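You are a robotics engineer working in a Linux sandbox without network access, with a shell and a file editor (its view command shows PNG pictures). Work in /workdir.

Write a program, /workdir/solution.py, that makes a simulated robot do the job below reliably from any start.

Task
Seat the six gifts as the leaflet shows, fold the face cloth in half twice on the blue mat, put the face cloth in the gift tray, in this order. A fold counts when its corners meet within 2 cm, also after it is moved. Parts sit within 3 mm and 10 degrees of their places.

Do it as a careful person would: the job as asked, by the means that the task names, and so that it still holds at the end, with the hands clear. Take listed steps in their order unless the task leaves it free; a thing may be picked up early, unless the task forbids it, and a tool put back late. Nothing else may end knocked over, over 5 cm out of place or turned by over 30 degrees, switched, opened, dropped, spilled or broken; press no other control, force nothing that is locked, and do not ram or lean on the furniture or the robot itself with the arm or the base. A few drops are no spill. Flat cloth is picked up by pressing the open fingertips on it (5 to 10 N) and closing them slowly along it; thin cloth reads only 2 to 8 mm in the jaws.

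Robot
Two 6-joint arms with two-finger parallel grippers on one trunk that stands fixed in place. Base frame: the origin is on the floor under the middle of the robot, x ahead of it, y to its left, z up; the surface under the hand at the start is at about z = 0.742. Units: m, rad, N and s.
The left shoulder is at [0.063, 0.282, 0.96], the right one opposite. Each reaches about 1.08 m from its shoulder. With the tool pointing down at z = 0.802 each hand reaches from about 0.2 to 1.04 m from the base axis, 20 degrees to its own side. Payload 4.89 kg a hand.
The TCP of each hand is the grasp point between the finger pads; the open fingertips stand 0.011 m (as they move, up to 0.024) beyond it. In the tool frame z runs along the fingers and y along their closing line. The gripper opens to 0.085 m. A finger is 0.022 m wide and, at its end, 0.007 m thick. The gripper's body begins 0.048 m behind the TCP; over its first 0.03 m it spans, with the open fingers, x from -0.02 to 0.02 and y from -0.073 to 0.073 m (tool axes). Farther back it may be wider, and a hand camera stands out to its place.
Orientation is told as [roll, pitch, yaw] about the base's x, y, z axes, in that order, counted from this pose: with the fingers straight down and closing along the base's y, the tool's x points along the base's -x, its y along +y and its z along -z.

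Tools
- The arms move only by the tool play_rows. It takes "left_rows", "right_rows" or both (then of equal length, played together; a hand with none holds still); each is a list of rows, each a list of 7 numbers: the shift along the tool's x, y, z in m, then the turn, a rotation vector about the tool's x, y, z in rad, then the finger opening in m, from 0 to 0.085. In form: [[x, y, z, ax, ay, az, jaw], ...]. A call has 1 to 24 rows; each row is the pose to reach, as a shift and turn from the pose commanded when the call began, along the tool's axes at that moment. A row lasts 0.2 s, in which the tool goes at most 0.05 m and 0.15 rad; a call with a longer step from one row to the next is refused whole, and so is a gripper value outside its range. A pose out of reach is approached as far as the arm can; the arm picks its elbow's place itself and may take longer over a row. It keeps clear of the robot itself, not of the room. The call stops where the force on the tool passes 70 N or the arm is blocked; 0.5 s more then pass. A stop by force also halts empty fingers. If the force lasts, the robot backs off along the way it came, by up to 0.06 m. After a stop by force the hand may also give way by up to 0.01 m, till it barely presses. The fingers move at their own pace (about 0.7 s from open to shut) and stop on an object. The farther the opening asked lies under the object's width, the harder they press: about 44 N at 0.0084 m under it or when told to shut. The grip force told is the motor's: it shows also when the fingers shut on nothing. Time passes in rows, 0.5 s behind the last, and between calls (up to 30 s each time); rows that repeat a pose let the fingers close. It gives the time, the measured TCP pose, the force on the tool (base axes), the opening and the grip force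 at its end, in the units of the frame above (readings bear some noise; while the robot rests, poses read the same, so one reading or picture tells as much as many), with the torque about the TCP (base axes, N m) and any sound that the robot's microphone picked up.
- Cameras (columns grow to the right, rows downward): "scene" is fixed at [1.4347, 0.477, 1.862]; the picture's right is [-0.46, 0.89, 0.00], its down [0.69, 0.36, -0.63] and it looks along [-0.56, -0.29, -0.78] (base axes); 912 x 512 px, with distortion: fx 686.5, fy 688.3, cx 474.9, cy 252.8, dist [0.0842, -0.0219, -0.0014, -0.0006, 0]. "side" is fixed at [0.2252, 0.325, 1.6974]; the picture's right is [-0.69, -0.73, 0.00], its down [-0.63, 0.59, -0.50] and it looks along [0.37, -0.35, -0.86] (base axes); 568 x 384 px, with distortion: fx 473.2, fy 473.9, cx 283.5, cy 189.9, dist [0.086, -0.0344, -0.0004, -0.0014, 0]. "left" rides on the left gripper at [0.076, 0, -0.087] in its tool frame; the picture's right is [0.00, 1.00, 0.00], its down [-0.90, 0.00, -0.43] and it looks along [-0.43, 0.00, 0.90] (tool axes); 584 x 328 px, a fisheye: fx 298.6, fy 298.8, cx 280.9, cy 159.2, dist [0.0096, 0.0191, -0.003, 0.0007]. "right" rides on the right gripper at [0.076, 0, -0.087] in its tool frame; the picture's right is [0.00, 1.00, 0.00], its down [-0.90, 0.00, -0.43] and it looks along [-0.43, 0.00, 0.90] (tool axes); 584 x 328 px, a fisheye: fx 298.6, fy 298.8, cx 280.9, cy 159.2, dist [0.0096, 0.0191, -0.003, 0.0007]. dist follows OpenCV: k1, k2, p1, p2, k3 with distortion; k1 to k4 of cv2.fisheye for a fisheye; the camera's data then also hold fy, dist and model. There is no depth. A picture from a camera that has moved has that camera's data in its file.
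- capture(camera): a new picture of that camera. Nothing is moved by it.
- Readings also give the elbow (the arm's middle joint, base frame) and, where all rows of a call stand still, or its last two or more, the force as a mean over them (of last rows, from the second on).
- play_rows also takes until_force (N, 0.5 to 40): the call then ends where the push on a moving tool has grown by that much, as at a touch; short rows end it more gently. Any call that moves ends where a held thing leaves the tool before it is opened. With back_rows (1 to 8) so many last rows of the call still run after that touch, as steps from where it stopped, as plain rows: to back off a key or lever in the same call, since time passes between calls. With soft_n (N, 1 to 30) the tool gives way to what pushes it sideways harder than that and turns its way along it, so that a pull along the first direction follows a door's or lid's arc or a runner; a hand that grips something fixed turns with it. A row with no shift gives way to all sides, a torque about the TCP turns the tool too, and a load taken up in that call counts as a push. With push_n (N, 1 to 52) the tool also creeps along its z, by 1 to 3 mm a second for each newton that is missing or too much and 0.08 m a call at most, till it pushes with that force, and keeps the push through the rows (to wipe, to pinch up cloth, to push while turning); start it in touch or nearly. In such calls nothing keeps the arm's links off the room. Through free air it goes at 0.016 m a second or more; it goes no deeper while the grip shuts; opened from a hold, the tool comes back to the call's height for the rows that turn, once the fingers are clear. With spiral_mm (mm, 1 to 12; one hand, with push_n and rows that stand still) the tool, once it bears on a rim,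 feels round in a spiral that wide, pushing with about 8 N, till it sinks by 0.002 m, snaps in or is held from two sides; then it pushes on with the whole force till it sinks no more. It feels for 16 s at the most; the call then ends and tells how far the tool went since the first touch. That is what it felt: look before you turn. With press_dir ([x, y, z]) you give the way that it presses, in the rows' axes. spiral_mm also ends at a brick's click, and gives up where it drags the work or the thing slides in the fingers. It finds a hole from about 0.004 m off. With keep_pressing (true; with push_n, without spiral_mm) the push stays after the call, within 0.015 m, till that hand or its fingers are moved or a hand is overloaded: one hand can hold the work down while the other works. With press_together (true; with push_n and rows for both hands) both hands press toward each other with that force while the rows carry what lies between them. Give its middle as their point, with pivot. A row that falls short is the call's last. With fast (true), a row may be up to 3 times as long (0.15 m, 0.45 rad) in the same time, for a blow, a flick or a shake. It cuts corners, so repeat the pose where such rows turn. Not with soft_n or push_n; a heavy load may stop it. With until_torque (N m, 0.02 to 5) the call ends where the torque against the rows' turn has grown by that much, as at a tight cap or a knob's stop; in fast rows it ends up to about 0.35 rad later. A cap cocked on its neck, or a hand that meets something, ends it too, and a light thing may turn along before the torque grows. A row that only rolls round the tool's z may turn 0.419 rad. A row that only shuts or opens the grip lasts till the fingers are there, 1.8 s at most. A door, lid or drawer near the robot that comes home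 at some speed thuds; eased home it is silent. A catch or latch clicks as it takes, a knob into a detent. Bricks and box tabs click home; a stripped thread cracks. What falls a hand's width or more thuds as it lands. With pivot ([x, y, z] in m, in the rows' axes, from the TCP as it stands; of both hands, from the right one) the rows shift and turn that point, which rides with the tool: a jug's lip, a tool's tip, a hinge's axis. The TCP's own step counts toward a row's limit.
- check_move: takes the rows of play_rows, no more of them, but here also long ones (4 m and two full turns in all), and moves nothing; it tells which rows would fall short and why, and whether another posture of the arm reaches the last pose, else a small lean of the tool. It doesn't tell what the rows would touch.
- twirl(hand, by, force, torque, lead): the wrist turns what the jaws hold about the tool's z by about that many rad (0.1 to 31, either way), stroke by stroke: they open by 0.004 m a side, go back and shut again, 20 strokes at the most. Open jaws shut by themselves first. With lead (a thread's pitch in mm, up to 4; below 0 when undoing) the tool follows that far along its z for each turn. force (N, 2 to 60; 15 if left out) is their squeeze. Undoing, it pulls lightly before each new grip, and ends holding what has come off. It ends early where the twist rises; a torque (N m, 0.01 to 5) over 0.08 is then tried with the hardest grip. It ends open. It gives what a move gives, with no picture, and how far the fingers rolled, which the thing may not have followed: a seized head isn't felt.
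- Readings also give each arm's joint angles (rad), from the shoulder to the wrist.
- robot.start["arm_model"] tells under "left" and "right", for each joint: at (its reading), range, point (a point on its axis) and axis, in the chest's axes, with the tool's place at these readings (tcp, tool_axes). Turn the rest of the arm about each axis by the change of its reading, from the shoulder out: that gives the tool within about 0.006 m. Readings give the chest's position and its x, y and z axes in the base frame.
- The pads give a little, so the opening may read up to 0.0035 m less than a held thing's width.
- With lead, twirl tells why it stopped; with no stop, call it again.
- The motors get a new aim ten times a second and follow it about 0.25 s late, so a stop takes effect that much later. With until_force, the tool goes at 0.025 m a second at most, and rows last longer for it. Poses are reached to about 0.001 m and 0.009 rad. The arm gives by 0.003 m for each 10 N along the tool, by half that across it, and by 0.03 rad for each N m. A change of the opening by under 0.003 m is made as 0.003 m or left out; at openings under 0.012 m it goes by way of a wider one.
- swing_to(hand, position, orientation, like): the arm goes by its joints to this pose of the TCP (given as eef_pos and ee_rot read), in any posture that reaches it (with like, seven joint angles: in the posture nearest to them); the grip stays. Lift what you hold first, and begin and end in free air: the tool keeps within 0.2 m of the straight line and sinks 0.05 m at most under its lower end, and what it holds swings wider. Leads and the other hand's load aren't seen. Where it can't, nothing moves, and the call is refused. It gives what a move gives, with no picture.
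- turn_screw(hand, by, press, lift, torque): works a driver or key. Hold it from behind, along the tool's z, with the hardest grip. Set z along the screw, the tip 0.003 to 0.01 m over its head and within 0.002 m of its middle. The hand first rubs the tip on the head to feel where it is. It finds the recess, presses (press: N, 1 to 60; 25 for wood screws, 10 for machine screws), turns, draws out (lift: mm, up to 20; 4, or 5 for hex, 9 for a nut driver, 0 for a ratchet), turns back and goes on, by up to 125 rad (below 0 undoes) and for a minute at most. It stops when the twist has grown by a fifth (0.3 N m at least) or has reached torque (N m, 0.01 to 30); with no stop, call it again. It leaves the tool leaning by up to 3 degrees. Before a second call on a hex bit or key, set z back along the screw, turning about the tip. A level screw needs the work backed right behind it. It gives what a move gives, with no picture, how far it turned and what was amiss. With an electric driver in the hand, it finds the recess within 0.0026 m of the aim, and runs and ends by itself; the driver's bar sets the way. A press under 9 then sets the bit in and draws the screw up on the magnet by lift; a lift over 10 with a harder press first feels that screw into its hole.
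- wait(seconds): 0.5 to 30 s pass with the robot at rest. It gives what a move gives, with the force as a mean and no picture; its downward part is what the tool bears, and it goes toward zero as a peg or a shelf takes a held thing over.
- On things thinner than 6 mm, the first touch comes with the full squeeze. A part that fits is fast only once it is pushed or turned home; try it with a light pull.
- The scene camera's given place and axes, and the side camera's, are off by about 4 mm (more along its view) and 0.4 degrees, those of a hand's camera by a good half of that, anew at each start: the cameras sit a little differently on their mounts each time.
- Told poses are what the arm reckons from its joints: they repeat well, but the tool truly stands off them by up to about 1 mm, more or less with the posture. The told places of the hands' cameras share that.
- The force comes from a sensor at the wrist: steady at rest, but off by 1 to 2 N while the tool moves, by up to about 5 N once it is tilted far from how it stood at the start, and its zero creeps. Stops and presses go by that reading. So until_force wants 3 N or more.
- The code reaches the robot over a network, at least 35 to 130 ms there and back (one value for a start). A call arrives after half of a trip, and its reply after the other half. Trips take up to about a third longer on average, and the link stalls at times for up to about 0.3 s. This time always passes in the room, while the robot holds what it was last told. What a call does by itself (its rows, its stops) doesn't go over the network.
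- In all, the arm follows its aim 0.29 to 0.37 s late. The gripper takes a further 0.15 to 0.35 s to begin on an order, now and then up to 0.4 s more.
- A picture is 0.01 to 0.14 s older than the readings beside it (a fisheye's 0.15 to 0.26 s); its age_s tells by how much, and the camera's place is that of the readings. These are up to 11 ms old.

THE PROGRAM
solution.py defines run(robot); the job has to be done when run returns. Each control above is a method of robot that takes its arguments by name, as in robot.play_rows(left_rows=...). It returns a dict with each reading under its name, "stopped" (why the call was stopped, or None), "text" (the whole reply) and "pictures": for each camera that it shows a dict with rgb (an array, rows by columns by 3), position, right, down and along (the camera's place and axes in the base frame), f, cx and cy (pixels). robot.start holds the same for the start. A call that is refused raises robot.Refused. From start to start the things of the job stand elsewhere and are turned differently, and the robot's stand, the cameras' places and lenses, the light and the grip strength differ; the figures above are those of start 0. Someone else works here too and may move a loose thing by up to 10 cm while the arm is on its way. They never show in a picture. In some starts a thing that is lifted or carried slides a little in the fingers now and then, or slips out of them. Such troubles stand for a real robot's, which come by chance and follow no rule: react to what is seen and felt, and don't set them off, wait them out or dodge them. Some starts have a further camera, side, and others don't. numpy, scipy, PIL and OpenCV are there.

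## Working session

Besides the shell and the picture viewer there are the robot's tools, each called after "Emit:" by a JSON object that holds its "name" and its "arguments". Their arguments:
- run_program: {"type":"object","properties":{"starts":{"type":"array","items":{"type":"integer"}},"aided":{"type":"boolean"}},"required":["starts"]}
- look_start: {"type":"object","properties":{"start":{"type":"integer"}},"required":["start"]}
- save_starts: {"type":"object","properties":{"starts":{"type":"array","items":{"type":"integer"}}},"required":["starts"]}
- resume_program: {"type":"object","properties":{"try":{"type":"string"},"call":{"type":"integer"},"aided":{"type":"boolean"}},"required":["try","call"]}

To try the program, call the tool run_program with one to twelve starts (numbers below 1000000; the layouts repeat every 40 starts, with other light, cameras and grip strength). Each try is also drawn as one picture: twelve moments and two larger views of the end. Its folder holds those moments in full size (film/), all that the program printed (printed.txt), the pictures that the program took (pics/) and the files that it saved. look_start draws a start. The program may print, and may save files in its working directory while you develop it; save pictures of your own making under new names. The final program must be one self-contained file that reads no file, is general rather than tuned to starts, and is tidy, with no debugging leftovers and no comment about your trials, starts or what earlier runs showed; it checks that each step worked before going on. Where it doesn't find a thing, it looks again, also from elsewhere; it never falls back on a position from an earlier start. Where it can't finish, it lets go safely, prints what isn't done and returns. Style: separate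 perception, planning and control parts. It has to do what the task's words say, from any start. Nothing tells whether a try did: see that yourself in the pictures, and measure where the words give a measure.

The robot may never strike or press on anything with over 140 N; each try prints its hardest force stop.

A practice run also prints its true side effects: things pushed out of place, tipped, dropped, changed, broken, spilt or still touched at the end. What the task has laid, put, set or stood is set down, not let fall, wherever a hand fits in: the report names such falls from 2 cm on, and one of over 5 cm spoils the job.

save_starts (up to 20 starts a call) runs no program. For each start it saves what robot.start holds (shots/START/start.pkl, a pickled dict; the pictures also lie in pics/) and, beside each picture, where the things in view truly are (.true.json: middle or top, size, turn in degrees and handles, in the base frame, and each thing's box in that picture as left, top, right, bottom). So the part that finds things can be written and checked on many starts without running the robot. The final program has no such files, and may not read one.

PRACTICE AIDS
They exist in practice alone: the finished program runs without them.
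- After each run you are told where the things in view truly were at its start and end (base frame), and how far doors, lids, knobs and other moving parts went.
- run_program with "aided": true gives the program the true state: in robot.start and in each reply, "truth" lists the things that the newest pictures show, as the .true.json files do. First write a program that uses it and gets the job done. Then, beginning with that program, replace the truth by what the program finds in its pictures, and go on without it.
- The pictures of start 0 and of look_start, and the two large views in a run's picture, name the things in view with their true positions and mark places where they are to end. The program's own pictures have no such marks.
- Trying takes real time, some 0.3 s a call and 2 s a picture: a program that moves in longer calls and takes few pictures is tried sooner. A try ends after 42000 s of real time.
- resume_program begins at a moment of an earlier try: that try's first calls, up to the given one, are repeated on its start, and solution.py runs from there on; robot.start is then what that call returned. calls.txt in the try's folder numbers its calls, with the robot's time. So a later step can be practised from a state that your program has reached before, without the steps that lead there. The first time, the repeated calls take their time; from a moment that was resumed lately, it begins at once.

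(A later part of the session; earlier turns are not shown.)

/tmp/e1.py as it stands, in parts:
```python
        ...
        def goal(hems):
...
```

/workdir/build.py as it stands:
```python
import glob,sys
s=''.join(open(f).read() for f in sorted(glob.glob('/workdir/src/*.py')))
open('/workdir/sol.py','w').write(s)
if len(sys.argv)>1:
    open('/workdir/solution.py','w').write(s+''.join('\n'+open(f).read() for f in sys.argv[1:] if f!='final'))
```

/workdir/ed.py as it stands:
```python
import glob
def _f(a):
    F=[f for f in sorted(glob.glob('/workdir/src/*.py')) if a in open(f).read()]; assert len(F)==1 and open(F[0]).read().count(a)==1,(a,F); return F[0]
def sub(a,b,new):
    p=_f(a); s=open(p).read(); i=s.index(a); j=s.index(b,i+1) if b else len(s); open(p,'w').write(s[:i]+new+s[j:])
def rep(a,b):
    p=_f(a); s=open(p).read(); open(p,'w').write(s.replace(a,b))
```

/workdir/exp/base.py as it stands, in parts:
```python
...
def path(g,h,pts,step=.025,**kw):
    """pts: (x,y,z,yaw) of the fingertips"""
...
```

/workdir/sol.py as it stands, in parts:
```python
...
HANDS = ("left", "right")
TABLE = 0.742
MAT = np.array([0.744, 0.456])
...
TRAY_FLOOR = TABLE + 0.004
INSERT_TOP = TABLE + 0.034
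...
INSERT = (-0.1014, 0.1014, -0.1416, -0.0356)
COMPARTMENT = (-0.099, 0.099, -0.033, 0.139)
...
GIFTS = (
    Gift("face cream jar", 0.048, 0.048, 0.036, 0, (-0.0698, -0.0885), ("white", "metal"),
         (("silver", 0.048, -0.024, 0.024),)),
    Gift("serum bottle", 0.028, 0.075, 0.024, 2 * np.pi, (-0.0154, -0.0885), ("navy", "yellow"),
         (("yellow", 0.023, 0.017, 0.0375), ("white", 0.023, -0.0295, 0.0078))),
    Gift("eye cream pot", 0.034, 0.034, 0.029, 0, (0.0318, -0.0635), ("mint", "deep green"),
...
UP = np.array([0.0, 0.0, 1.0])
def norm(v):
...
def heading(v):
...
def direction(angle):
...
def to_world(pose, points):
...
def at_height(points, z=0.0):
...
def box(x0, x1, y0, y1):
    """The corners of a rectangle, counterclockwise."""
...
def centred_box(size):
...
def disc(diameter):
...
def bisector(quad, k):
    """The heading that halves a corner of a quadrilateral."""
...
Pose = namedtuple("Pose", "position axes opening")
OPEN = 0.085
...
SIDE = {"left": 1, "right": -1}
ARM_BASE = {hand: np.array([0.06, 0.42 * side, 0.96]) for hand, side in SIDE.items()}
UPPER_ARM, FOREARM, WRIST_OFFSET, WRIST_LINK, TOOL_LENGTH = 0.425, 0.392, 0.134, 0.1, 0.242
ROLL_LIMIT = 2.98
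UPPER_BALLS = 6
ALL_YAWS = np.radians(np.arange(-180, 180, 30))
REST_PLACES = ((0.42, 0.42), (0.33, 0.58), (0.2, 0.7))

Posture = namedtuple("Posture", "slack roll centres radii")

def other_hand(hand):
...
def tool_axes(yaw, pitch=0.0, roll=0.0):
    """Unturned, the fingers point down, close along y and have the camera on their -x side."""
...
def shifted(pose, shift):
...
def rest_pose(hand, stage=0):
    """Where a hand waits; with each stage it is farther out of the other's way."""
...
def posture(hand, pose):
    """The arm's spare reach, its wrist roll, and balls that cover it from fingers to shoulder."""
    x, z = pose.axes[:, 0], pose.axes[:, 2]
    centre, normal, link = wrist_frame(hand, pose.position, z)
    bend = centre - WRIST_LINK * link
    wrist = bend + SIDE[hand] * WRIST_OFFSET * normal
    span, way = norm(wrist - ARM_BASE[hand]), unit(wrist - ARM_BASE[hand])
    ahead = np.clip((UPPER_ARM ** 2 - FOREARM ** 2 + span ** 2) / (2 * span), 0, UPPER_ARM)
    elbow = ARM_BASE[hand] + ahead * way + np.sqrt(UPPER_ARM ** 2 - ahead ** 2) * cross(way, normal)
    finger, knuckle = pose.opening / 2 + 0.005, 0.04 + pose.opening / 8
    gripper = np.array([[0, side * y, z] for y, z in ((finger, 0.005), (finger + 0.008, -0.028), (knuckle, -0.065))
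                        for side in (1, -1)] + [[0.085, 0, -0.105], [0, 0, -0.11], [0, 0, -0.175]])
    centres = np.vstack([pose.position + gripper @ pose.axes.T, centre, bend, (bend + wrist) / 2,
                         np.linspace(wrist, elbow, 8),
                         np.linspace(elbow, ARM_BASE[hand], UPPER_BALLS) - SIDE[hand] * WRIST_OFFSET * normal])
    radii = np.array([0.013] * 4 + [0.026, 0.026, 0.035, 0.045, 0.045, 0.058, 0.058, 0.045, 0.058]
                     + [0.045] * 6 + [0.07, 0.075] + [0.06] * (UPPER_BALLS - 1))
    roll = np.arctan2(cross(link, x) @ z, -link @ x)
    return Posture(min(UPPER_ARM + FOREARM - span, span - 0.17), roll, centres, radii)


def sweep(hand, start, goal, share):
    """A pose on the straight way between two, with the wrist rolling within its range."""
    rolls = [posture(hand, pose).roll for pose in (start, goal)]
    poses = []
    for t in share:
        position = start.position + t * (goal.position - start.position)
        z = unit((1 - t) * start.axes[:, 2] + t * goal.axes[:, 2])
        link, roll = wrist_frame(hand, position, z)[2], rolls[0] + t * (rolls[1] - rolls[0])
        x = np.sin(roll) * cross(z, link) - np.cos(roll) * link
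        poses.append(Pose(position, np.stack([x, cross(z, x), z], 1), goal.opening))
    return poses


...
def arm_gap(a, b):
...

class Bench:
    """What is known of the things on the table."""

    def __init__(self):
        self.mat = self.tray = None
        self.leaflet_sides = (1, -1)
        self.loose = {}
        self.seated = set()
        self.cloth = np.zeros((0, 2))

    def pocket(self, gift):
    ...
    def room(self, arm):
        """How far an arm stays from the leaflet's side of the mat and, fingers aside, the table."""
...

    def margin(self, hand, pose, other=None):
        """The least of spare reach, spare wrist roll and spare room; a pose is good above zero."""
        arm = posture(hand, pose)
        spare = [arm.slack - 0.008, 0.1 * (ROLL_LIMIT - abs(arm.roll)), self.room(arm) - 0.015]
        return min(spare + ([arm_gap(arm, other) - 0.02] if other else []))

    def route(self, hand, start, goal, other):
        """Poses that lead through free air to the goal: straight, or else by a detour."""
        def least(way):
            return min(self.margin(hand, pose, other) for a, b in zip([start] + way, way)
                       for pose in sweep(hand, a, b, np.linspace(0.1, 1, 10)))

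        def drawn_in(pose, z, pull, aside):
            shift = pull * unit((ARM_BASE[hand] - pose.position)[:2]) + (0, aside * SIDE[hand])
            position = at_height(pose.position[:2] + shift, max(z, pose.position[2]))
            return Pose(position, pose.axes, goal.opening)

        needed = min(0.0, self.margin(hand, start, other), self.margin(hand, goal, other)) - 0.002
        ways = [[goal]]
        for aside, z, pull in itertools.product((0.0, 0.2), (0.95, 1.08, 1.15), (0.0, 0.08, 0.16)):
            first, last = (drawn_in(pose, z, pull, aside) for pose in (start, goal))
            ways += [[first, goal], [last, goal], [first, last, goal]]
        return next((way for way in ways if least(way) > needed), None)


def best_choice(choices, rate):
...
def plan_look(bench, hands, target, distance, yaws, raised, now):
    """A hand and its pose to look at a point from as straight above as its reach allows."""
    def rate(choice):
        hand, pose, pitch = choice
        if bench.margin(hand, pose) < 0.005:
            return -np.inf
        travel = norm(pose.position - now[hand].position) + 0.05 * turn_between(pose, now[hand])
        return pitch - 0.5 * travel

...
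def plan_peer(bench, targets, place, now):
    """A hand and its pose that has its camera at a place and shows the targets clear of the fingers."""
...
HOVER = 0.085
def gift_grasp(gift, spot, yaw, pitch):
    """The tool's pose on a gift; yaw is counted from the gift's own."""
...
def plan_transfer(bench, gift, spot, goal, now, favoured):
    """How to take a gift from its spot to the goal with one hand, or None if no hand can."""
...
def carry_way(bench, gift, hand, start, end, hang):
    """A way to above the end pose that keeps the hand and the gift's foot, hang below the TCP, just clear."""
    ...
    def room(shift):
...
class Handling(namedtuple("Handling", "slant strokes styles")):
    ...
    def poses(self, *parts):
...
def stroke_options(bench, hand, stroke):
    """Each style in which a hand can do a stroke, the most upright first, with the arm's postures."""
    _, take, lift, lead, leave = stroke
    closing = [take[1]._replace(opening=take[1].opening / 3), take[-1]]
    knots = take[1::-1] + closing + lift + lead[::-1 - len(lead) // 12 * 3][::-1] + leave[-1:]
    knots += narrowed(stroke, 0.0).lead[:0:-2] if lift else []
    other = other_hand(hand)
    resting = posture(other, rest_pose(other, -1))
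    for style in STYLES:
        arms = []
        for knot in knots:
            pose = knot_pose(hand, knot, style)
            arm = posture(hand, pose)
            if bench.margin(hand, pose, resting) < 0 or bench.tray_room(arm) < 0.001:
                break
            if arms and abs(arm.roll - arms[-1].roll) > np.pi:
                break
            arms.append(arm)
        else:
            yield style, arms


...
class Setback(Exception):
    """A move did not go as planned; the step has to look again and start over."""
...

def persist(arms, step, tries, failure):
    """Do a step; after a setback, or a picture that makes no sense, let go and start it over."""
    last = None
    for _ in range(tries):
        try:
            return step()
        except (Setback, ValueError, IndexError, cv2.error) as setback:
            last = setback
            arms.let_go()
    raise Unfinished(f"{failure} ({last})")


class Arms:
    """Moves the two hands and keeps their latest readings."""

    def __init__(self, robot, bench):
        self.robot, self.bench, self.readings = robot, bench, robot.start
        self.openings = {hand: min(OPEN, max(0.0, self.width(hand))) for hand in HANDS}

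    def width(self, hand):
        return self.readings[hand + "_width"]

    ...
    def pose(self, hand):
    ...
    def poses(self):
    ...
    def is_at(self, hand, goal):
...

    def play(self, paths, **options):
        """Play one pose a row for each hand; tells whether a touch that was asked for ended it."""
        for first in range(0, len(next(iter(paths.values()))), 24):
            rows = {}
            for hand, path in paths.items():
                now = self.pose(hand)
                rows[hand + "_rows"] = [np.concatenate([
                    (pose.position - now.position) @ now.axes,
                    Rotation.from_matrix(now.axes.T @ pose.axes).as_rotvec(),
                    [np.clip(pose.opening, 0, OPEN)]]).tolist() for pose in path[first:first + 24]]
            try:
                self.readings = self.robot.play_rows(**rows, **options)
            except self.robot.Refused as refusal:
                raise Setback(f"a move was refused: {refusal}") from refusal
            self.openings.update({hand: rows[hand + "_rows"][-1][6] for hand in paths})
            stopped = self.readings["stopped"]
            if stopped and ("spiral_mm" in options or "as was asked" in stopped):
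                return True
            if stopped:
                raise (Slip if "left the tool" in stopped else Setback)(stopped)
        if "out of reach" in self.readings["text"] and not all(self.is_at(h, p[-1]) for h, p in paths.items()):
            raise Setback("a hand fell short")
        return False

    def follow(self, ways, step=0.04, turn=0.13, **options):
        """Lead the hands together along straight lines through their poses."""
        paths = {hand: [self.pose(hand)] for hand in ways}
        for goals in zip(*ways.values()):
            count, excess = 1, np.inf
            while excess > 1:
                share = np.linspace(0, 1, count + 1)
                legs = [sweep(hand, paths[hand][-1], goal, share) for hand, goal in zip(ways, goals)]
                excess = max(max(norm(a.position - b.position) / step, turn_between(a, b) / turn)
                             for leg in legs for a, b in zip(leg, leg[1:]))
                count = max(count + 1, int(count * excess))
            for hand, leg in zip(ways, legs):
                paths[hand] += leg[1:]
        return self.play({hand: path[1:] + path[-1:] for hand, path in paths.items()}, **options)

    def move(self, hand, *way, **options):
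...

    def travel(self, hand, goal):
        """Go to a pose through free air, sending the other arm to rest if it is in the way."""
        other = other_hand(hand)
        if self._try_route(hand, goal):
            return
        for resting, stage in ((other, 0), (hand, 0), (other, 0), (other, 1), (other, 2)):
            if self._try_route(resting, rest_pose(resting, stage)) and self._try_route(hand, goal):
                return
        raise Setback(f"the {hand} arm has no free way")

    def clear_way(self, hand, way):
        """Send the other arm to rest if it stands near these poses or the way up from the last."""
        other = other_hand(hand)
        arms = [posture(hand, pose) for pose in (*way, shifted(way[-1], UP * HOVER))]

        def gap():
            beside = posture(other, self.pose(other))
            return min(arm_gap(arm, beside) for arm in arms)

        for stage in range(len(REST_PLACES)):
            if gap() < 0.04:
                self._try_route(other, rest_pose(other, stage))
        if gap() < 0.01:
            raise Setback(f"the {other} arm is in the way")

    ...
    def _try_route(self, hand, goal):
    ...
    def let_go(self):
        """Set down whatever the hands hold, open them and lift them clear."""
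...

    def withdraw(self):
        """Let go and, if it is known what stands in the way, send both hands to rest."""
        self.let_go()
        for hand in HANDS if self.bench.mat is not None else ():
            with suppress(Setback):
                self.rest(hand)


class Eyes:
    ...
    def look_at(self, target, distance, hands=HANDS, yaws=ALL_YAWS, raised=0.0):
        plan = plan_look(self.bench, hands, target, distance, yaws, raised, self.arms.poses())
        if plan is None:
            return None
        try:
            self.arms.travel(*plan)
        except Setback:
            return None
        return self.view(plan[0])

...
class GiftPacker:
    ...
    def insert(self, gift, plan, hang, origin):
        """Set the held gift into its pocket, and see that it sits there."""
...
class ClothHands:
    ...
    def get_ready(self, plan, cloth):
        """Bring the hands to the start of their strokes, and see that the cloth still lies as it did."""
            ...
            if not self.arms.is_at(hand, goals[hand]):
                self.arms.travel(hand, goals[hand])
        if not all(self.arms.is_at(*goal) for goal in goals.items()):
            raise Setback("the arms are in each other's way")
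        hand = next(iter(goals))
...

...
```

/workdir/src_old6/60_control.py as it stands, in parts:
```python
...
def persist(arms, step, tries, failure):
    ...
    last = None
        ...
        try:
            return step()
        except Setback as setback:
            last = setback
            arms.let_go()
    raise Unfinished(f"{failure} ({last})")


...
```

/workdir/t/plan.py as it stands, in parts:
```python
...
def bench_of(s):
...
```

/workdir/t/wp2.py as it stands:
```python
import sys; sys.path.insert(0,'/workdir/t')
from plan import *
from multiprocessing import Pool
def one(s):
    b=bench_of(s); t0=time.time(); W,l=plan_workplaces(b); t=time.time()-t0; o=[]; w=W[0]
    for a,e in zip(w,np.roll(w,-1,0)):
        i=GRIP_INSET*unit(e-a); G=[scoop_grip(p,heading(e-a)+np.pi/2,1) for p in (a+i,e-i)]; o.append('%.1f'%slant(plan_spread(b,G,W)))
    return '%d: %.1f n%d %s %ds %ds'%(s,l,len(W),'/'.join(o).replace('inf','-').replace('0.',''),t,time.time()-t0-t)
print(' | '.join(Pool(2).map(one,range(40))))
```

```bash
cd /workdir && python t/plan.py > /tmp/plan_before.txt; python - <<'EOF'
from ed import *
rep("""ROLL_LIMIT = 2.98
UPPER_BALLS = 6
""","""ROLL_LIMIT = 2.98
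HAND_BALLS, UPPER_BALLS = 10, 6
TRUNK_FRONT, TRUNK_TOP = 0.17, 0.9
# Nearer than this to the axis of its own base, a wrist meets the upper arm.
WRIST_ROOM = 0.26
""")
rep("[0.07, 0.075] + [0.06] * (UPPER_BALLS - 1))","[0.07] + [0.09] * UPPER_BALLS)")
rep("""class Bench:
""",'''def body_room(hand, arm):
    """How far a hand stays from the trunk and from its own shoulder."""
    centres, radii = arm.centres[:HAND_BALLS], arm.radii[:HAND_BALLS]
    trunk = np.maximum(centres[:, 0] - TRUNK_FRONT, centres[:, 2] - TRUNK_TOP) - radii
    return min(trunk.min(), norm((centres[-1] - ARM_BASE[hand])[:2]) - WRIST_ROOM)


class Bench:
''')
rep("0.1 * (ROLL_LIMIT - abs(arm.roll)), self.room(arm) - 0.015]","0.1 * (ROLL_LIMIT - abs(arm.roll)), self.room(arm) - 0.015, body_room(hand, arm)]")
rep("""            ways += [[first, goal], [last, goal], [first, last, goal]]
""","""            ways += [[first, goal], [last, goal], [first, last, goal]]
        rest = rest_pose(hand)._replace(opening=goal.opening)
        ways += [[rest, goal], [rest, drawn_in(goal, 1.08, 0.0, 0.0), goal]]
""")
rep('''def persist(arms, step, tries, failure):''','''class Jam(Setback):
    """An arm cannot get where it is to go."""


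def persist(arms, step, tries, failure):''')
rep("""            last = setback
            arms.let_go()
""","""            last = setback
            arms.back_off(setback)
""")
rep("""            except Setback:
                self.arms.let_go()
""","""            except Setback as setback:
                self.arms.back_off(setback)
""")
sub("        for first in range(0, len(next(iter(paths.values()))), 24):","    def follow(self",'''        for first in range(0, len(next(iter(paths.values()))), 24):
            parts = {hand: path[first:first + 24] for hand, path in paths.items()}
            rows = {hand + "_rows": rows_along(self.pose(hand), part) for hand, part in parts.items()}
            try:
                self.readings = self.robot.play_rows(**rows, **options)
            except self.robot.Refused as refusal:
                raise Jam(f"a move was refused: {refusal}") from refusal
            self.openings.update({hand: rows[hand + "_rows"][-1][6] for hand in paths})
            stopped = self.readings["stopped"]
            if stopped and ("spiral_mm" in options or "as was asked" in stopped):
                return True
            if stopped:
                raise (Slip if "left the tool" in stopped else Setback)(stopped)
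            if "out of reach" in self.readings["text"] and not all(self.is_at(h, p[-1]) for h, p in parts.items()):
                raise Jam("a hand fell short")
        return False

''')
rep('''class Arms:
''','''def rows_along(now, path):
    """The rows that take a tool from its pose through those of a path."""
    return [np.concatenate([(pose.position - now.position) @ now.axes,
                            Rotation.from_matrix(now.axes.T @ pose.axes).as_rotvec(),
                            [np.clip(pose.opening, 0, OPEN)]]).tolist() for pose in path]


class Arms:
''')
rep('raise Setback(f"the {hand} arm has no free way")','raise Jam(f"the {hand} arm has no free way")')
rep('raise Setback(f"the {other} arm is in the way")','raise Jam(f"the {other} arm is in the way")')
rep('''raise Setback("the arms are in each other's way")''','''raise Jam("the arms are in each other's way")''')
rep('''    def withdraw(self):
''','''    def back_off(self, setback):
        """Get the hands ready for a new attempt."""
        if isinstance(setback, Jam):
            self.withdraw()
        else:
            self.let_go()

    def withdraw(self):
''')
EOF
python build.py; python t/plan.py > /tmp/plan_after.txt; cat /tmp/plan_before.txt; echo; echo; cat /tmp/plan_after.txt; echo; python t/wp2.py
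```

```text
0  l l l l l l 0.1 | 1  r r r l r r 0.1 | 2  r r r r0.2 r r 0.1 | 3  r r r r r r 0.1 | 4  r r l r r r 0.1 | 5  l l l l l l 0.1 | 6  l l l l l l 0.1 | 7  l l r r r r 0.1 | 8  l l l l l l-0.2 0.1 | 9  r r r r r r 0.1 | 10  r-0.2 r r r r STAGE 0.2 | 11  r r r r l r 0.1 | 12  l l l l l l 0.1 | 13  l l l l l l 0.1 | 14  r l l r r r 0.1 | 15  r r r r l l-0.2 0.1 | 16  r-0.2 r r r-0.2 r r 0.1 | 17  r r r r r r 0.1 | 18  r r r-0.2 r r r 0.1 | 19  r r r l r r 0.1 | 20  r r l l r r 0.1 | 21  r r r l l l 0.1 | 22  r r l l l l 0.1 | 23  l l l l l l 0.1 | 24  r r r r r r 0.1 | 25  r r r r r-0.2 r-0.2 0.1 | 26  r r r r l r 0.1 | 27  r l r r l l 0.1 | 28  r r r r r r 0.1 | 29  r r r r r l 0.1 | 30  r r l l r r 0.1 | 31  r r r-0.2 r l r 0.1 | 32  r r r r r r 0.1 | 33  r r r r r r 0.1 | 34  l l l l l r 0.1 | 35  l l l l l l 0.1 | 36  r r l r r l 0.1 | 37  r r r r r r 0.1 | 38  r r l l r r 0.1 | 39  r r l r r r 0.1 | 

0  l l l l l l 0.1 | 1  r r r l r r 0.1 | 2  r r r r0.2 r r 0.1 | 3  r r r r r r 0.1 | 4  r r l r r r 0.1 | 5  l l l l l l 0.1 | 6  l l l l l l 0.1 | 7  l l r r r r 0.1 | 8  l l l l l l-0.2 0.1 | 9  r r r r r r 0.1 | 10  r-0.2 r r r r STAGE 0.2 | 11  r r r r l r 0.1 | 12  l l l l l l 0.1 | 13  l l l l l l 0.1 | 14  r l l r r r 0.1 | 15  r r r r l l-0.2 0.1 | 16  r-0.2 r r r-0.2 r r 0.1 | 17  r r r r r r 0.1 | 18  r r r-0.2 r r r 0.1 | 19  r r r l r r 0.1 | 20  r r l l r r 0.1 | 21  r r r l l l 0.1 | 22  r r l l l l 0.1 | 23  l l l l l l 0.1 | 24  r r r r r r 0.1 | 25  r r r r r-0.2 r-0.2 0.1 | 26  r r r r l r 0.1 | 27  r l r r l l 0.1 | 28  r r r r r r 0.1 | 29  r r r r r l 0.1 | 30  r r l l r r 0.1 | 31  r r r-0.2 r l r 0.1 | 32  r r r r r r 0.1 | 33  r r r r r r 0.1 | 34  l l l l l r 0.1 | 35  l l l l l l 0.1 | 36  r r l r r l 0.1 | 37  r r r r r r 0.1 | 38  r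 r l l r r 0.1 | 39  r r l r r r 0.1 | 
0: 0.0 n5 1/1/1/0 7s 1s | 1: 0.0 n5 -/1/3/0 3s 1s | 2: 0.0 n5 -/-/3/0 5s 1s | 3: 0.0 n5 1/-/3/0 7s 1s | 4: 0.0 n5 1/1/1/0 4s 1s | 5: 0.1 n4 -/-/-/1 21s 0s | 6: 0.0 n5 -/3/1/0 5s 1s | 7: 0.0 n5 -/8/3/0 7s 1s | 8: 0.0 n5 -/3/1/0 5s 1s | 9: 0.0 n5 -/1/0/0 2s 1s | 10: 0.0 n5 -/-/1/0 5s 0s | 11: 0.0 n4 -/0/1/1 6s 1s | 12: 0.0 n5 1/-/-/4 3s 1s | 13: 0.0 n5 -/6/-/0 3s 3s | 14: 0.0 n5 1/-/-/1 3s 2s | 15: 0.0 n5 1/0/3/0 3s 2s | 16: 0.0 n5 1/1/1/0 3s 2s | 17: 0.0 n4 3/1/1/0 3s 2s | 18: 0.0 n5 -/-/1/0 3s 0s | 19: 0.0 n4 1/1/1/0 5s 2s | 20: 0.0 n5 1/1/1/0 5s 1s | 21: 0.0 n5 -/-/-/3 13s 2s | 22: 0.6 n3 4/-/-/4 25s 0s | 23: 0.0 n5 4/1/1/0 3s 1s | 24: 0.0 n5 6/3/1/0 4s 1s | 25: 0.1 n4 -/-/-/1 4s 1s | 26: 0.0 n5 3/-/-/1 6s 1s | 27: 0.0 n4 -/3/1/0 4s 1s | 28: 0.0 n5 5/1/1/0 7s 1s | 29: 0.0 n5 -/1/1/0 4s 3s | 30: 0.0 n5 -/0/1/0 3s 1s | 31: 0.0 n4 -/-/-/1 5s 0s | 32: 0.0 n5 3/-/1/0 2s 0s | 33: 0.0 n5 1/-/1/0 2s 1s | 34: 0.0 n5 1/1/1/0 2s 1s | 35: 0.0 n5 3/3/1/1 4s 1s | 36: 0.0 n5 1/5/1/0 9s 1s | 37: 0.0 n4 3/1/1/0 3s 2s | 38: 0.0 n5 3/-/-/0 8s 3s | 39: 0.0 n5 -/3/1/0 3s 1s
```

```bash
cd /workdir && python - <<'EOF'
from ed import *
sub('''    def margin(self, hand, pose, other=None):''','    def route(self','''    def margin(self, hand, pose, other=None):
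        """The least of spare reach, spare wrist roll and spare room; a pose is good above zero."""
        arm = posture(hand, pose)
        return min(arm.slack - 0.008, 0.1 * (ROLL_LIMIT - abs(arm.roll)), self.room(arm) - 0.015,
                   body_room(hand, arm), arm_gap(arm, other or PARKED[other_hand(hand)]) - 0.02)

''')
rep('''def sweep(hand, start, goal, share):''','''PARKED = {hand: posture(hand, rest_pose(hand, -1)) for hand in HANDS}


def sweep(hand, start, goal, share):''')
rep('''    other = other_hand(hand)
    resting = posture(other, rest_pose(other, -1))
''','')
rep("bench.margin(hand, pose, resting) < 0","bench.margin(hand, pose) < 0")
EOF
python build.py; python t/plan.py > /tmp/plan_after.txt; diff <(tr '|' '\n' < /tmp/plan_before.txt | sed 's/ [0-9.]* $//') <(tr '|' '\n' < /tmp/plan_after.txt| sed 's/ [0-9.]* $//')
cat > t/kin.py <<'EOF'
"""kinematic fake robot: random sequences of planned goals; counts jams"""
import sys; sys.path.insert(0,'/workdir/t')
from plan import *
from multiprocessing import Pool
import collections
class Fake:
    class Refused(Exception): pass
    def __init__(s):
        s.P={h:Pose(np.array([.58,.27*SIDE[h],1.07]),tool_axes(0.),OPEN) for h in HANDS}; s.start=s.read(); s.rows=0
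    def read(s):
        r=dict(stopped=None,text='')
        for h,p in s.P.items(): r.update({h+'_eef_pos':p.position,h+'_ee_rot':Rotation.from_matrix(p.axes*[-1,1,-1]).as_euler('xyz'),h+'_width':p.opening,h+'_grip_force':0})
        return r
    def play_rows(s,**k):
        for h in HANDS:
            if h+'_rows' in k:
                w=np.array(k[h+'_rows'][-1]); p=s.P[h]; s.P[h]=Pose(p.position+p.axes@w[:3],p.axes@Rotation.from_rotvec(w[3:6]).as_matrix(),w[6]); s.rows+=len(k[h+'_rows'])
        return s.read()
def one(sd):
    rng=np.random.default_rng(sd); b=bench_of(sd); R=Fake(); A=Arms(R,b); C=collections.Counter(); bad=[]
    for it in range(60):
        kind=rng.choice(['look','insert','peer','low','gift'])
        pt=at_height(to_world(b.mat,rng.uniform(-.5,.5,2)*(MAT-.1)),TABLE); way=None
        if kind=='look': plan=plan_look(b,[rng.choice(HANDS)],pt,rng.choice([.36,.48]),ALL_YAWS,.14,A.poses())
        if kind=='insert':
            h=rng.choice(HANDS); t=at_height(to_world(b.tray,box(*INSERT).mean(0)),INSERT_TOP)
            plan=plan_look(b,[h],t,.2,heading(t-ARM_BASE[h])+rng.choice([0,-1.7,1.7,1.2,-1.2])+np.array([-.3,0,.3]),0,A.poses())
        if kind=='peer': plan=plan_peer(b,pt+at_height(disc(.06)[::12]),pt+UP*.16,A.poses())
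        if kind=='low':
            k=rng.integers(4); q=to_world(b.tray,box(*COMPARTMENT).mean(0)+centred_box((.12,.12))); c=at_height(q[k],TRAY_FLOOR)
            plan=plan_peer(b,c+at_height(disc(.05)[::12]),c+at_height(-.13*direction(bisector(q,k)),.14),A.poses())
        if kind=='gift':
            g=GIFTS[rng.integers(6)]; p=plan_transfer(b,g,b.loose[g],b.pocket(g),A.poses(),[rng.choice(HANDS)]); plan=None
            if p:
                gr=gift_grasp(g,b.loose[g],p.yaw,p.pitch); e=gift_grasp(g,b.pocket(g),p.yaw+p.turn,p.pitch); plan=p.hand,shifted(gr,UP*HOVER); way=carry_way(b,g,p.hand,gr,e,.03)
        if plan is None: C[kind+' none']+=1; continue
        try:
            A.travel(*plan)
            if way: A.clear_way(plan[0],[gr]); A.move(plan[0],gr); A.clear_way(plan[0],way); A.move(plan[0],*way)
            C[kind+' ok']+=1
        except Setback as e:
            C[kind+' jam']+=1; bad.append((sd,str(kind),str(e),plan[0],plan[1].position.round(2),[p.position.round(2) for p in A.poses().values()])); A.withdraw()
    C['rows']=R.rows
    return C,bad
if __name__=='__main__':
    O=Pool(2).map(one,range(40)); print(sorted(sum((o[0] for o in O),collections.Counter()).items()))
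    for o in O:
        for x in o[1][:2]: print(x)
EOF
time python t/kin.py | cut -c1-400 | head -40
```

```text
15c15
<  14  r l l r r r
---
>  14  r l l l r l
[('gift jam', 1), ('gift ok', 510), ('insert ok', 470), ('look none', 3), ('look ok', 486), ('low none', 67), ('low ok', 387), ('peer none', 21), ('peer ok', 455), ('rows', 52374)]
(12, 'gift', 'the left arm is in the way', 'right', array([0.48, 0.31, 0.86]), [array([0.37, 0.14, 0.84]), array([0.48, 0.31, 0.78])])
real	0m35.641s
user	1m8.250s
sys	0m0.111s
```

```bash
cd /workdir && python - <<'EOF'
from ed import *
sub('''    def travel(self, hand, goal):''','        if self._try_route(hand, goal):','''    def travel(self, hand, goal, berth=0.08):
        """Go to a pose through free air; the other arm goes to rest if it is in the way or within a berth."""
        other = other_hand(hand)
        if not self.rests(other) and arm_gap(posture(hand, goal), posture(other, self.pose(other))) < berth:
            self._try_route(other, rest_pose(other))
''')
rep('''    def play(self, paths, **options):''','''    def rests(self, hand):
        return any(self.is_at(hand, rest_pose(hand, stage)) for stage in range(len(REST_PLACES)))

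    def play(self, paths, **options):''')
rep('''                self.arms.travel(hand, goals[hand])''','''                self.arms.travel(hand, goals[hand], berth=0.0)''')
EOF
python build.py; sed -i 's/range(60)/range(200)/' t/kin.py; time python t/kin.py | cut -c1-400 | head -40
```

```text
[('gift ok', 1609), ('insert ok', 1580), ('look none', 10), ('look ok', 1628), ('low none', 231), ('low ok', 1325), ('peer none', 65), ('peer ok', 1552), ('rows', 178827)]
real	1m37.805s
user	3m10.360s
sys	0m0.165s
```

```bash
cd /workdir && awk -F'[][ ]' '$2>=205 && $2<=365' runs/060_start426/log.txt | grep -v "aim\|pinch\|scoop\|grope" | cut -c1-170; python build.py exp/dbg.py
```

```text
[211 t510]    F1 corner 0 lead [0 3] top err [0 0]
[211 t510]    nudge [10 -3] 0.0
[221 t524]    F1 corner 0 lead [7 8] top err [-1  0]
[223 t528]    F1 corner 1 lead [-2 65] top err [1 2]
[223 t528] expect_meeting !! its corners lie 53 mm apart
[230 t547] cloth area 0.55 true 0.53 sides [258  12 246  65] diag [253 253] cand 2:1/0.9 3:1/0.9 1:110/0.9 0:88/0.9
[239 t575]    taut 220 [3.1, 3.2] [4 9] [1, 1]
[247 t593] cloth area 0.61 true 0.59 sides [248  54 237 215] diag [273 251] cand 0:1/0.9 0:80/0.2 1:82/0.8 3:1/0.9 2:5/0.6 1:9/0.5
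[255 t621]    taut 229 [1.0, 1.2] [4 3] [1, 1]
[263 t639] tray lost
[263 t639] cloth area 0.06 true 0.47 sides [243 205 231 194] diag [ 60 273] cand 
[265 t643] get_ready !! the face cloth has moved
[270 t649] tray lost
[270 t649] cloth area 0.47 true 0.47 sides [243 205 231 194] diag [ 60 273] cand 2:102/0.1 0:0/0.5 2:1/0.9 3:15/0.3 1:9/0.8 3:30/0.5
[281 t685]    taut 173 [2.2, 3.2] [6 7] [1, 1]
[289 t703] cloth area 0.52 true 0.51 sides [234 180 244 179] diag [ 77 326] cand 2:4/0.8 3:51/0.1 0:1/0.8 3:2/0.6 3:52/0.3 1:12/0.8
[298 t734]    taut 151 [1.7, 2.8] [5 6] [1, 0]
[306 t752] cloth area 0.40 true 0.40 sides [203 109 221 165] diag [103 265] cand 2:2/0.5 1:3/0.9 1:81/0.1 1:89/0.6 3:20/0.1 0:25/0.7 3:11/0.7 3:26/0.3
[318 t790]    taut 218 [2.8, 2.8] [4 4] [1, 1]
[327 t811] tray lost
[327 t811] cloth area 1.01 true 0.97 sides [234 252 257 254] diag [353 351] cand 3:2/0.9 2:1/0.9 0:3/0.8 1:1/0.9
[327 t811]    uneven 12.1 [259 256 242 254]
[335 t841]    taut 230 [1.6, 1.1] [4 4] [1, 1]
[343 t859] tray lost
[343 t859] cloth area 0.75 true 0.98 sides [253 252 249 249] diag [353 355] cand 3:0/0.9 2:3/0.8 0:9/0.9 0:114/0.9 0:76/0.3 0:84/0.3 0:137/0.9 0:152/0.8 2:154/0.3 3:123/0
[348 t878] get_ready !! the face cloth has moved
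[356 t893] cloth area 1.02 true 0.98 sides [253 252 249 249] diag [353 355] cand 0:51/0.1 0:3/0.7 1:1/0.9 3:2/0.9 2:2/0.9
[356 t893]    uneven 22.1 [263 251 252 256]
[359 t904] get_ready !! the face cloth has moved
```

```bash
cd /workdir && cat t/show.py; cat t/caps.py; python t/show.py 3 060_start426:263,270,343,348,356,359; cat src/25_see_cloth.py
```

```text
"""python t/show.py W run_start:n,n,.. ...  -> the last capture at or before each call"""
import sys; sys.path.insert(0,'/workdir/t')
from caps import *; import cv2
W=int(sys.argv[1]); ims=[];names=[]
for a in sys.argv[2:]:
    d,ns=a.split(':'); r,s=d.split('_'); C,F=caps('runs/%s_start%s'%(r,s))
    for n in map(int,ns.split(',')):
        c,f=[(c,f) for c,f in zip(C,F) if c['n']<=n][-1]; ims.append(cv2.resize(cv2.imread(f),(W,W*328//584),interpolation=cv2.INTER_AREA)); names.append('%s:%d'%(s,c['n']))
montage(ims,min(len(ims),1760//W),'v/m0.png',names)
import sys,glob,pickle,os
sys.path.insert(0,'/workdir')
from dev import loadpic,montage
import numpy as np
def caps(d):
    out=[]; f=open(d+'/caps.pkl','rb')
    while True:
        try: out.append(pickle.load(f))
        except EOFError: break
    F=[x for x in sorted(glob.glob(d+'/pics/*.png'),key=lambda x:int(os.path.basename(x).split('_')[0])) if '/000_' not in x]
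    return out,F
if __name__=='__main__':
    C,F=caps(sys.argv[1]); print(len(C),len(F))
    for c,f in list(zip(C,F))[int(sys.argv[2]):int(sys.argv[3])]:
        print(c['n'],os.path.basename(f),c['who'][-2],c['tray'],[(t['centre'],t['yaw']) for t in c['truth'] if t['name']=='gift tray' and 'centre' in t])
# A corner: where it is, the heading of its bisector, half its angle, how likely it is one of the
# cloth's own, and whether it is a right angle that may lie on other layers.
Corner = namedtuple("Corner", "point inward half likeness upper")
# The cloth's outline, the outline's convex corners, and all corners that may be the cloth's own.
Cloth = namedtuple("Cloth", "outline tips corners")
# At a folded corner: where the outermost hems meet, where those of the top layer meet, and the
# corners of any layers that stand out of the outline.
Hems = namedtuple("Hems", "outer top jutting")


def cloth_cover(view, mat):
    """The points of the mat, a centimetre apart, that the cloth covers."""
    chart = Chart(mat, MAT, 0.01)
    pink = chart.draw(view, ["pink"], TABLE + 0.015)["pink"]
    return chart.points[ndimage.binary_opening(pink > 0.5, iterations=2)]


def cloth_outline(view, mat, z=TABLE + 0.004):
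    """The cloth's outline, counterclockwise in steps of 1 mm, and whether all of it is in view."""
    chart = Chart(mat, MAT + 0.36, 0.0015)
    layer = chart.draw(view, ("pink", "seen"), z)
    pink = cv2.GaussianBlur(layer["pink"], (0, 0), 1.0) > 0.5
    labels, count = ndimage.label(pink)
    near = box_distance(mat, MAT, chart.points) < 0
    sizes = np.bincount(labels[near & pink], minlength=count + 1) * chart.cell ** 2
    if sizes.max() < 0.001:
        return None, False
    blob = np.uint8(labels == sizes.argmax())
    whole = layer["seen"][cv2.dilate(blob, np.ones((7, 7), np.uint8)) > 0].min() > 0.5
    contour = max(cv2.findContours(blob, cv2.RETR_EXTERNAL, cv2.CHAIN_APPROX_NONE)[0], key=len)
    ring = ndimage.gaussian_filter1d(chart.place(contour[::-1, 0]), 1.2, axis=0, mode="wrap")
    ring = np.vstack([ring, ring[:1]])
    way = np.concatenate([[0], np.cumsum(norm(np.diff(ring, axis=0)))])
    return np.stack([np.interp(np.arange(0, way[-1], 0.001), way, c) for c in ring.T], 1), whole


def outline_tips(outline):
    """The outline's convex corners, each where the straight bits on its two sides meet."""
    back, ahead = (unit(np.roll(outline, k, 0) - outline) for k in (18, -18))
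    angles = np.arctan2((leftward(ahead) * back).sum(1), (ahead * back).sum(1)) % (2 * np.pi)
    found = []
    for k in np.nonzero((angles == ndimage.minimum_filter1d(angles, 31, mode="wrap")) & (angles < 2.3))[0]:
        a, b = (outline[(k + side * np.arange(6, 34)) % len(outline)] for side in (-1, 1))
        ways = [unit(bit[14:].mean(0) - bit[:14].mean(0)) for bit in (a, b)]
        run = np.linalg.lstsq(np.stack([ways[0], -ways[1]], 1), b.mean(0) - a.mean(0), rcond=None)[0][0]
        point = a.mean(0) + run * ways[0]
        angle = np.arccos(np.clip(unit(a[24] - outline[k]) @ unit(b[24] - outline[k]), -1, 1))
        found.append(Corner(point if norm(outline - point).min() < 0.006 else outline[k],
                            heading(a[24] + b[24] - 2 * outline[k]), angle / 2,
                            np.interp(angle, (1, 2), (0.9, 0.35)), False))
    return found


def top_corners(view, outline, z):
    """Right angles between two straight hems, each of which is brighter than what lies under it."""
    low, high = outline.min(0), outline.max(0)
    chart = Chart((*(low + high) / 2, 0.0), high - low + 0.03, 0.0015)
    pixels = view.project(at_height(chart.points, z))
    shade = cv2.GaussianBlur(sample(view.shade(), pixels), (0, 0), 0.7)
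    pink, cells = sample(view.mask("pink"), pixels), chart.cells(chart.points)
    rough = np.maximum(np.tanh(ndimage.gaussian_gradient_magnitude(shade, 1.1) / 0.024) ** 2, 1 - pink)
    ray, inside = box(0.006, 0.055, -0.0008, 0.0008), box(0.008, 0.035, 0.008, 0.035)
    angles, leaving, arriving, smooth = np.radians(np.arange(0, 360, 5)), [], [], []
    for angle in angles:
        inward = leftward(direction(angle))
        under, hem, deep = (sample(shade, cells + k * inward) for k in (-2, 2, 7))
        step = np.maximum(np.tanh((hem - under) / 0.05), 1 - sample(pink, cells - 2 * inward))
        ramp = (deep - hem) / np.clip(np.abs(hem - under) / 2, 0.03, 0.1)
        edge = np.float32(step * sample(pink, cells + 3 * inward) / (1 + ramp ** 2))
        leaving.append(chart.cover(edge, ray, angle) / area(ray))
        arriving.append(chart.cover(edge, ray, angle + np.pi) / area(ray))
        smooth.append(1 - 0.7 * chart.cover(np.float32(rough), inside, angle) / area(inside))
    second = np.max([np.roll(arriving, 18 + k, 0) * (1 - 0.02 * k * k) for k in range(-3, 4)], 0)
    scores = np.sqrt(np.abs(np.array(leaving) * second)) * smooth
    best = scores.max(0)
    peaks = (best == ndimage.maximum_filter(best, 21)) & (best > 0.68)
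    return [Corner(point, angle + np.pi / 4, np.pi / 4, np.interp(score, (0.66, 0.95), (0, 0.9)), True)
            for point, angle, score in zip(chart.points[peaks], angles[scores.argmax(0)[peaks]], best[peaks])]


def describe_cloth(view, outline, z):
    """The cloth's corners can be told only once it lies at least a third open."""
    ends, share = outline_tips(outline), area(outline) / CLOTH ** 2
    if share < 0.33:
        return Cloth(outline, ends, [])
    corners = top_corners(view, outline, z + 0.004)
    for tip in ends:
        same = [k for k, corner in enumerate(corners) if norm(corner.point - tip.point) < 0.012]
        for k in same:
            corners[k] = corners[k]._replace(likeness=max(corners[k].likeness, tip.likeness), upper=share < 0.7)
        corners += [] if same else [tip._replace(upper=share < 0.6 and tip.half > 0.7)]
    return Cloth(outline, ends, corners)


def open_square(cloth):
    """The four corners, counterclockwise, if the cloth lies open with none turned in; else None."""
    quads = [np.array([tip.point for tip in four]) for four in itertools.combinations(cloth.tips, 4)]
    quad = max(quads, key=area, default=None)
    if quad is None or area(cloth.outline) < 0.9 * CLOTH ** 2:
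        return None
    sides, diagonals = norm(quad - np.roll(quad, 1, 0)), norm(quad[:2] - quad[2:])
    return quad if np.abs(sides - CLOTH).max() < 0.025 and np.ptp(diagonals) < 0.05 else None


def unevenness(outline, quad):
    """How far an open cloth is from a smooth square: by its sides, its diagonals or dents in its hems."""
    ends = np.roll(quad, -1, 0)
    dents = ((outline[:, None] - quad) * leftward(unit(ends - quad))).sum(-1).min(1)
    dents -= ndimage.median_filter(dents, 81, mode="wrap")
    return max(CLOTH + 0.004 - norm(ends - quad).min(), np.ptp(norm(quad[:2] - quad[2:])) / 2, 2.5 * dents.max())


def fitted_quad(outline, expected):
    """The four corners of a folded cloth in the order of those expected, or None if its shape differs."""
    rough = cv2.boxPoints(cv2.minAreaRect(np.float32(outline)))
    rough = rough[norm((expected - expected.mean(0))[:, None] - (rough - rough.mean(0))).argmin(1)]
    lines = []
    for a, b in zip(rough, np.roll(rough, -1, 0)):
        along, across = to_local(np.array([*(a + b) / 2, heading(b - a)]), outline).T
        near = outline[(np.abs(along) < 0.4 * norm(b - a)) & (np.abs(across) < 0.03)]
        if len(near) < 40:
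            return None
        line = cv2.fitLine(np.float32(near), cv2.DIST_L1, 0, 1e-4, 1e-3).ravel()
        lines.append([*leftward(line[:2]), -leftward(line[:2]) @ line[2:]])
    crossings = np.cross(np.roll(lines, 1, 0), lines)
    quad = crossings[:, :2] / crossings[:, 2:]
    lengths = [norm(corners[:, None] - corners) for corners in (quad, expected)]
    return quad if np.abs(lengths[0] - lengths[1]).max() < 0.035 else None


def hem_lines(view, image, corner, along, across, runs, depths, least):
    """From outside in, a point and the way of each edge across which an image changes by so much a mm."""
    slopes, steps = np.linspace(-0.35, 0.35, 15), np.arange(*depths, 0.0004)
    ways = along + slopes[:, None] * across
    middles = corner[:2] + np.mean(runs) * along + steps[:, None] * across
    points = middles + (np.linspace(-0.5, 0.5, 30)[:, None, None] * np.ptp(runs) * ways)[:, :, None]
    values = sample(image, view.project(at_height(points, corner[2])).reshape(-1, len(steps), 2))
    rise = ndimage.gaussian_filter1d(values.reshape(points.shape[:-1]), 1.3, order=1) / 0.4
    rise = np.abs(np.median(rise, 0))
    peaks, _ = find_peaks(rise.max(0), prominence=min(least, 0.6 * rise.max()))
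    return [(middles[peak], unit(ways[rise[:, peak].argmax()])) for peak in peaks]


def lies_on_top(view, corner, inward):
    """Whether no further hem crosses the cloth inside a corner."""
    chart = Chart((*corner[:2] + 0.064 * direction(inward), inward - np.pi / 4), (0.062, 0.062), 0.0007)
    pixels = view.project(at_height(chart.points, corner[2]))
    on_cloth = cv2.erode(sample(view.mask("pink"), pixels), np.ones((9, 9))) > 0.5
    sharp = ndimage.gaussian_gradient_magnitude(sample(view.shade(), pixels), 1.3) > 0.045
    return np.sum(sharp & on_cloth) < 100


def jutting_corners(view, corner, inward):
    """The foremost peaks of the cloth's outline at a corner, taken to be at that corner's height."""
    chart = Chart((*corner[:2], inward), (0.09, 0.07), 0.0004)
    pink = ndimage.binary_opening(chart.draw(view, ["pink"], corner[2])["pink"] > 0.5, iterations=2)
    labels, _ = ndimage.label(pink)
    cloth = pink & (labels == np.bincount(labels[pink], minlength=1).argmax())
    depth = ndimage.gaussian_filter1d(np.float32(np.cumsum(cloth, 1) == 0).sum(1), 1.5)
    rows, _ = find_peaks(-depth, height=-depth.min() - 0.012 / chart.cell, prominence=0.0006 / chart.cell)
    return chart.place(np.stack([depth[rows], rows], 1))


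def measure_corner(view, corner, inward):
    """The hems at a corner of the folded cloth, from a view straight above it; or None."""
    sides = direction(inward + np.array([-1, 1]) * np.pi / 4)

    def meeting(image, which, near, *window):
        lines = [hem_lines(view, image, at_height(near, corner[2]), *ways, *window) for ways in (sides, sides[::-1])]
        if not all(lines):
            return near, None
        (a, a_way), (b, b_way) = (found[which] for found in lines)
        return a + a_way * (leftward(b_way) @ (b - a)) / (leftward(b_way) @ a_way), np.array([a, b])

    pink, shade = cv2.GaussianBlur(view.mask("pink"), (0, 0), 1.0), view.shade()
    rough, hems = meeting(pink, 0, corner, (0.03, 0.06), (-0.025, 0.025), np.inf)
    if hems is None or sample(view.clear, view.project(at_height(hems, corner[2]))[None]).min() < 1:
        return None
    outer, _ = meeting(pink, 0, rough, (0.005, 0.027), (-0.01, 0.01), np.inf)
    edges = shade + 0.3 * pink
    top, _ = meeting(edges, -1, outer, (0.03, 0.055), (-0.01, 0.04), 0.055)
    top, _ = meeting(edges, -1, top, (0.004, 0.024), (-0.01, 0.01), 0.055)
    if not lies_on_top(view, at_height(top, corner[2]), inward):
        return None
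    return Hems(outer, top, jutting_corners(view, at_height(outer, corner[2] - 0.007), inward))


def lies_as_before(view, outline, point):
    """Whether, around a point, a close view shows cloth just where the outline has it."""
    chart = Chart((*point[:2], 0.0), (0.2, 0.2), 0.002)
    layer = chart.draw(view, ("pink", "seen"), TABLE + 0.004)
    inside = cv2.fillPoly(np.zeros(layer["pink"].shape, np.uint8), [np.int32(chart.cells(outline) + 0.5)], 1)
    depth = np.maximum(ndimage.distance_transform_edt(inside), ndimage.distance_transform_edt(1 - inside))
    wrong = (depth * chart.cell > 0.016) & (layer["seen"] > 0.5) & ((layer["pink"] > 0.5) != inside)
    return wrong.sum() * chart.cell ** 2 < 0.0015

Traceback (most recent call last):
  File "/workdir/t/show.py", line 6, in <module>
    d,ns=a.split(':'); r,s=d.split('_'); C,F=caps('runs/%s_start%s'%(r,s))
                                             ~~~~^^^^^^^^^^^^^^^^^^^^^^^^^
  File "/workdir/t/caps.py", line 6, in caps
    out=[]; f=open(d+'/caps.pkl','rb')
              ~~~~^^^^^^^^^^^^^^^^^^^^
FileNotFoundError: [Errno 2] No such file or directory: 'runs/060_startstart426/caps.pkl'
```

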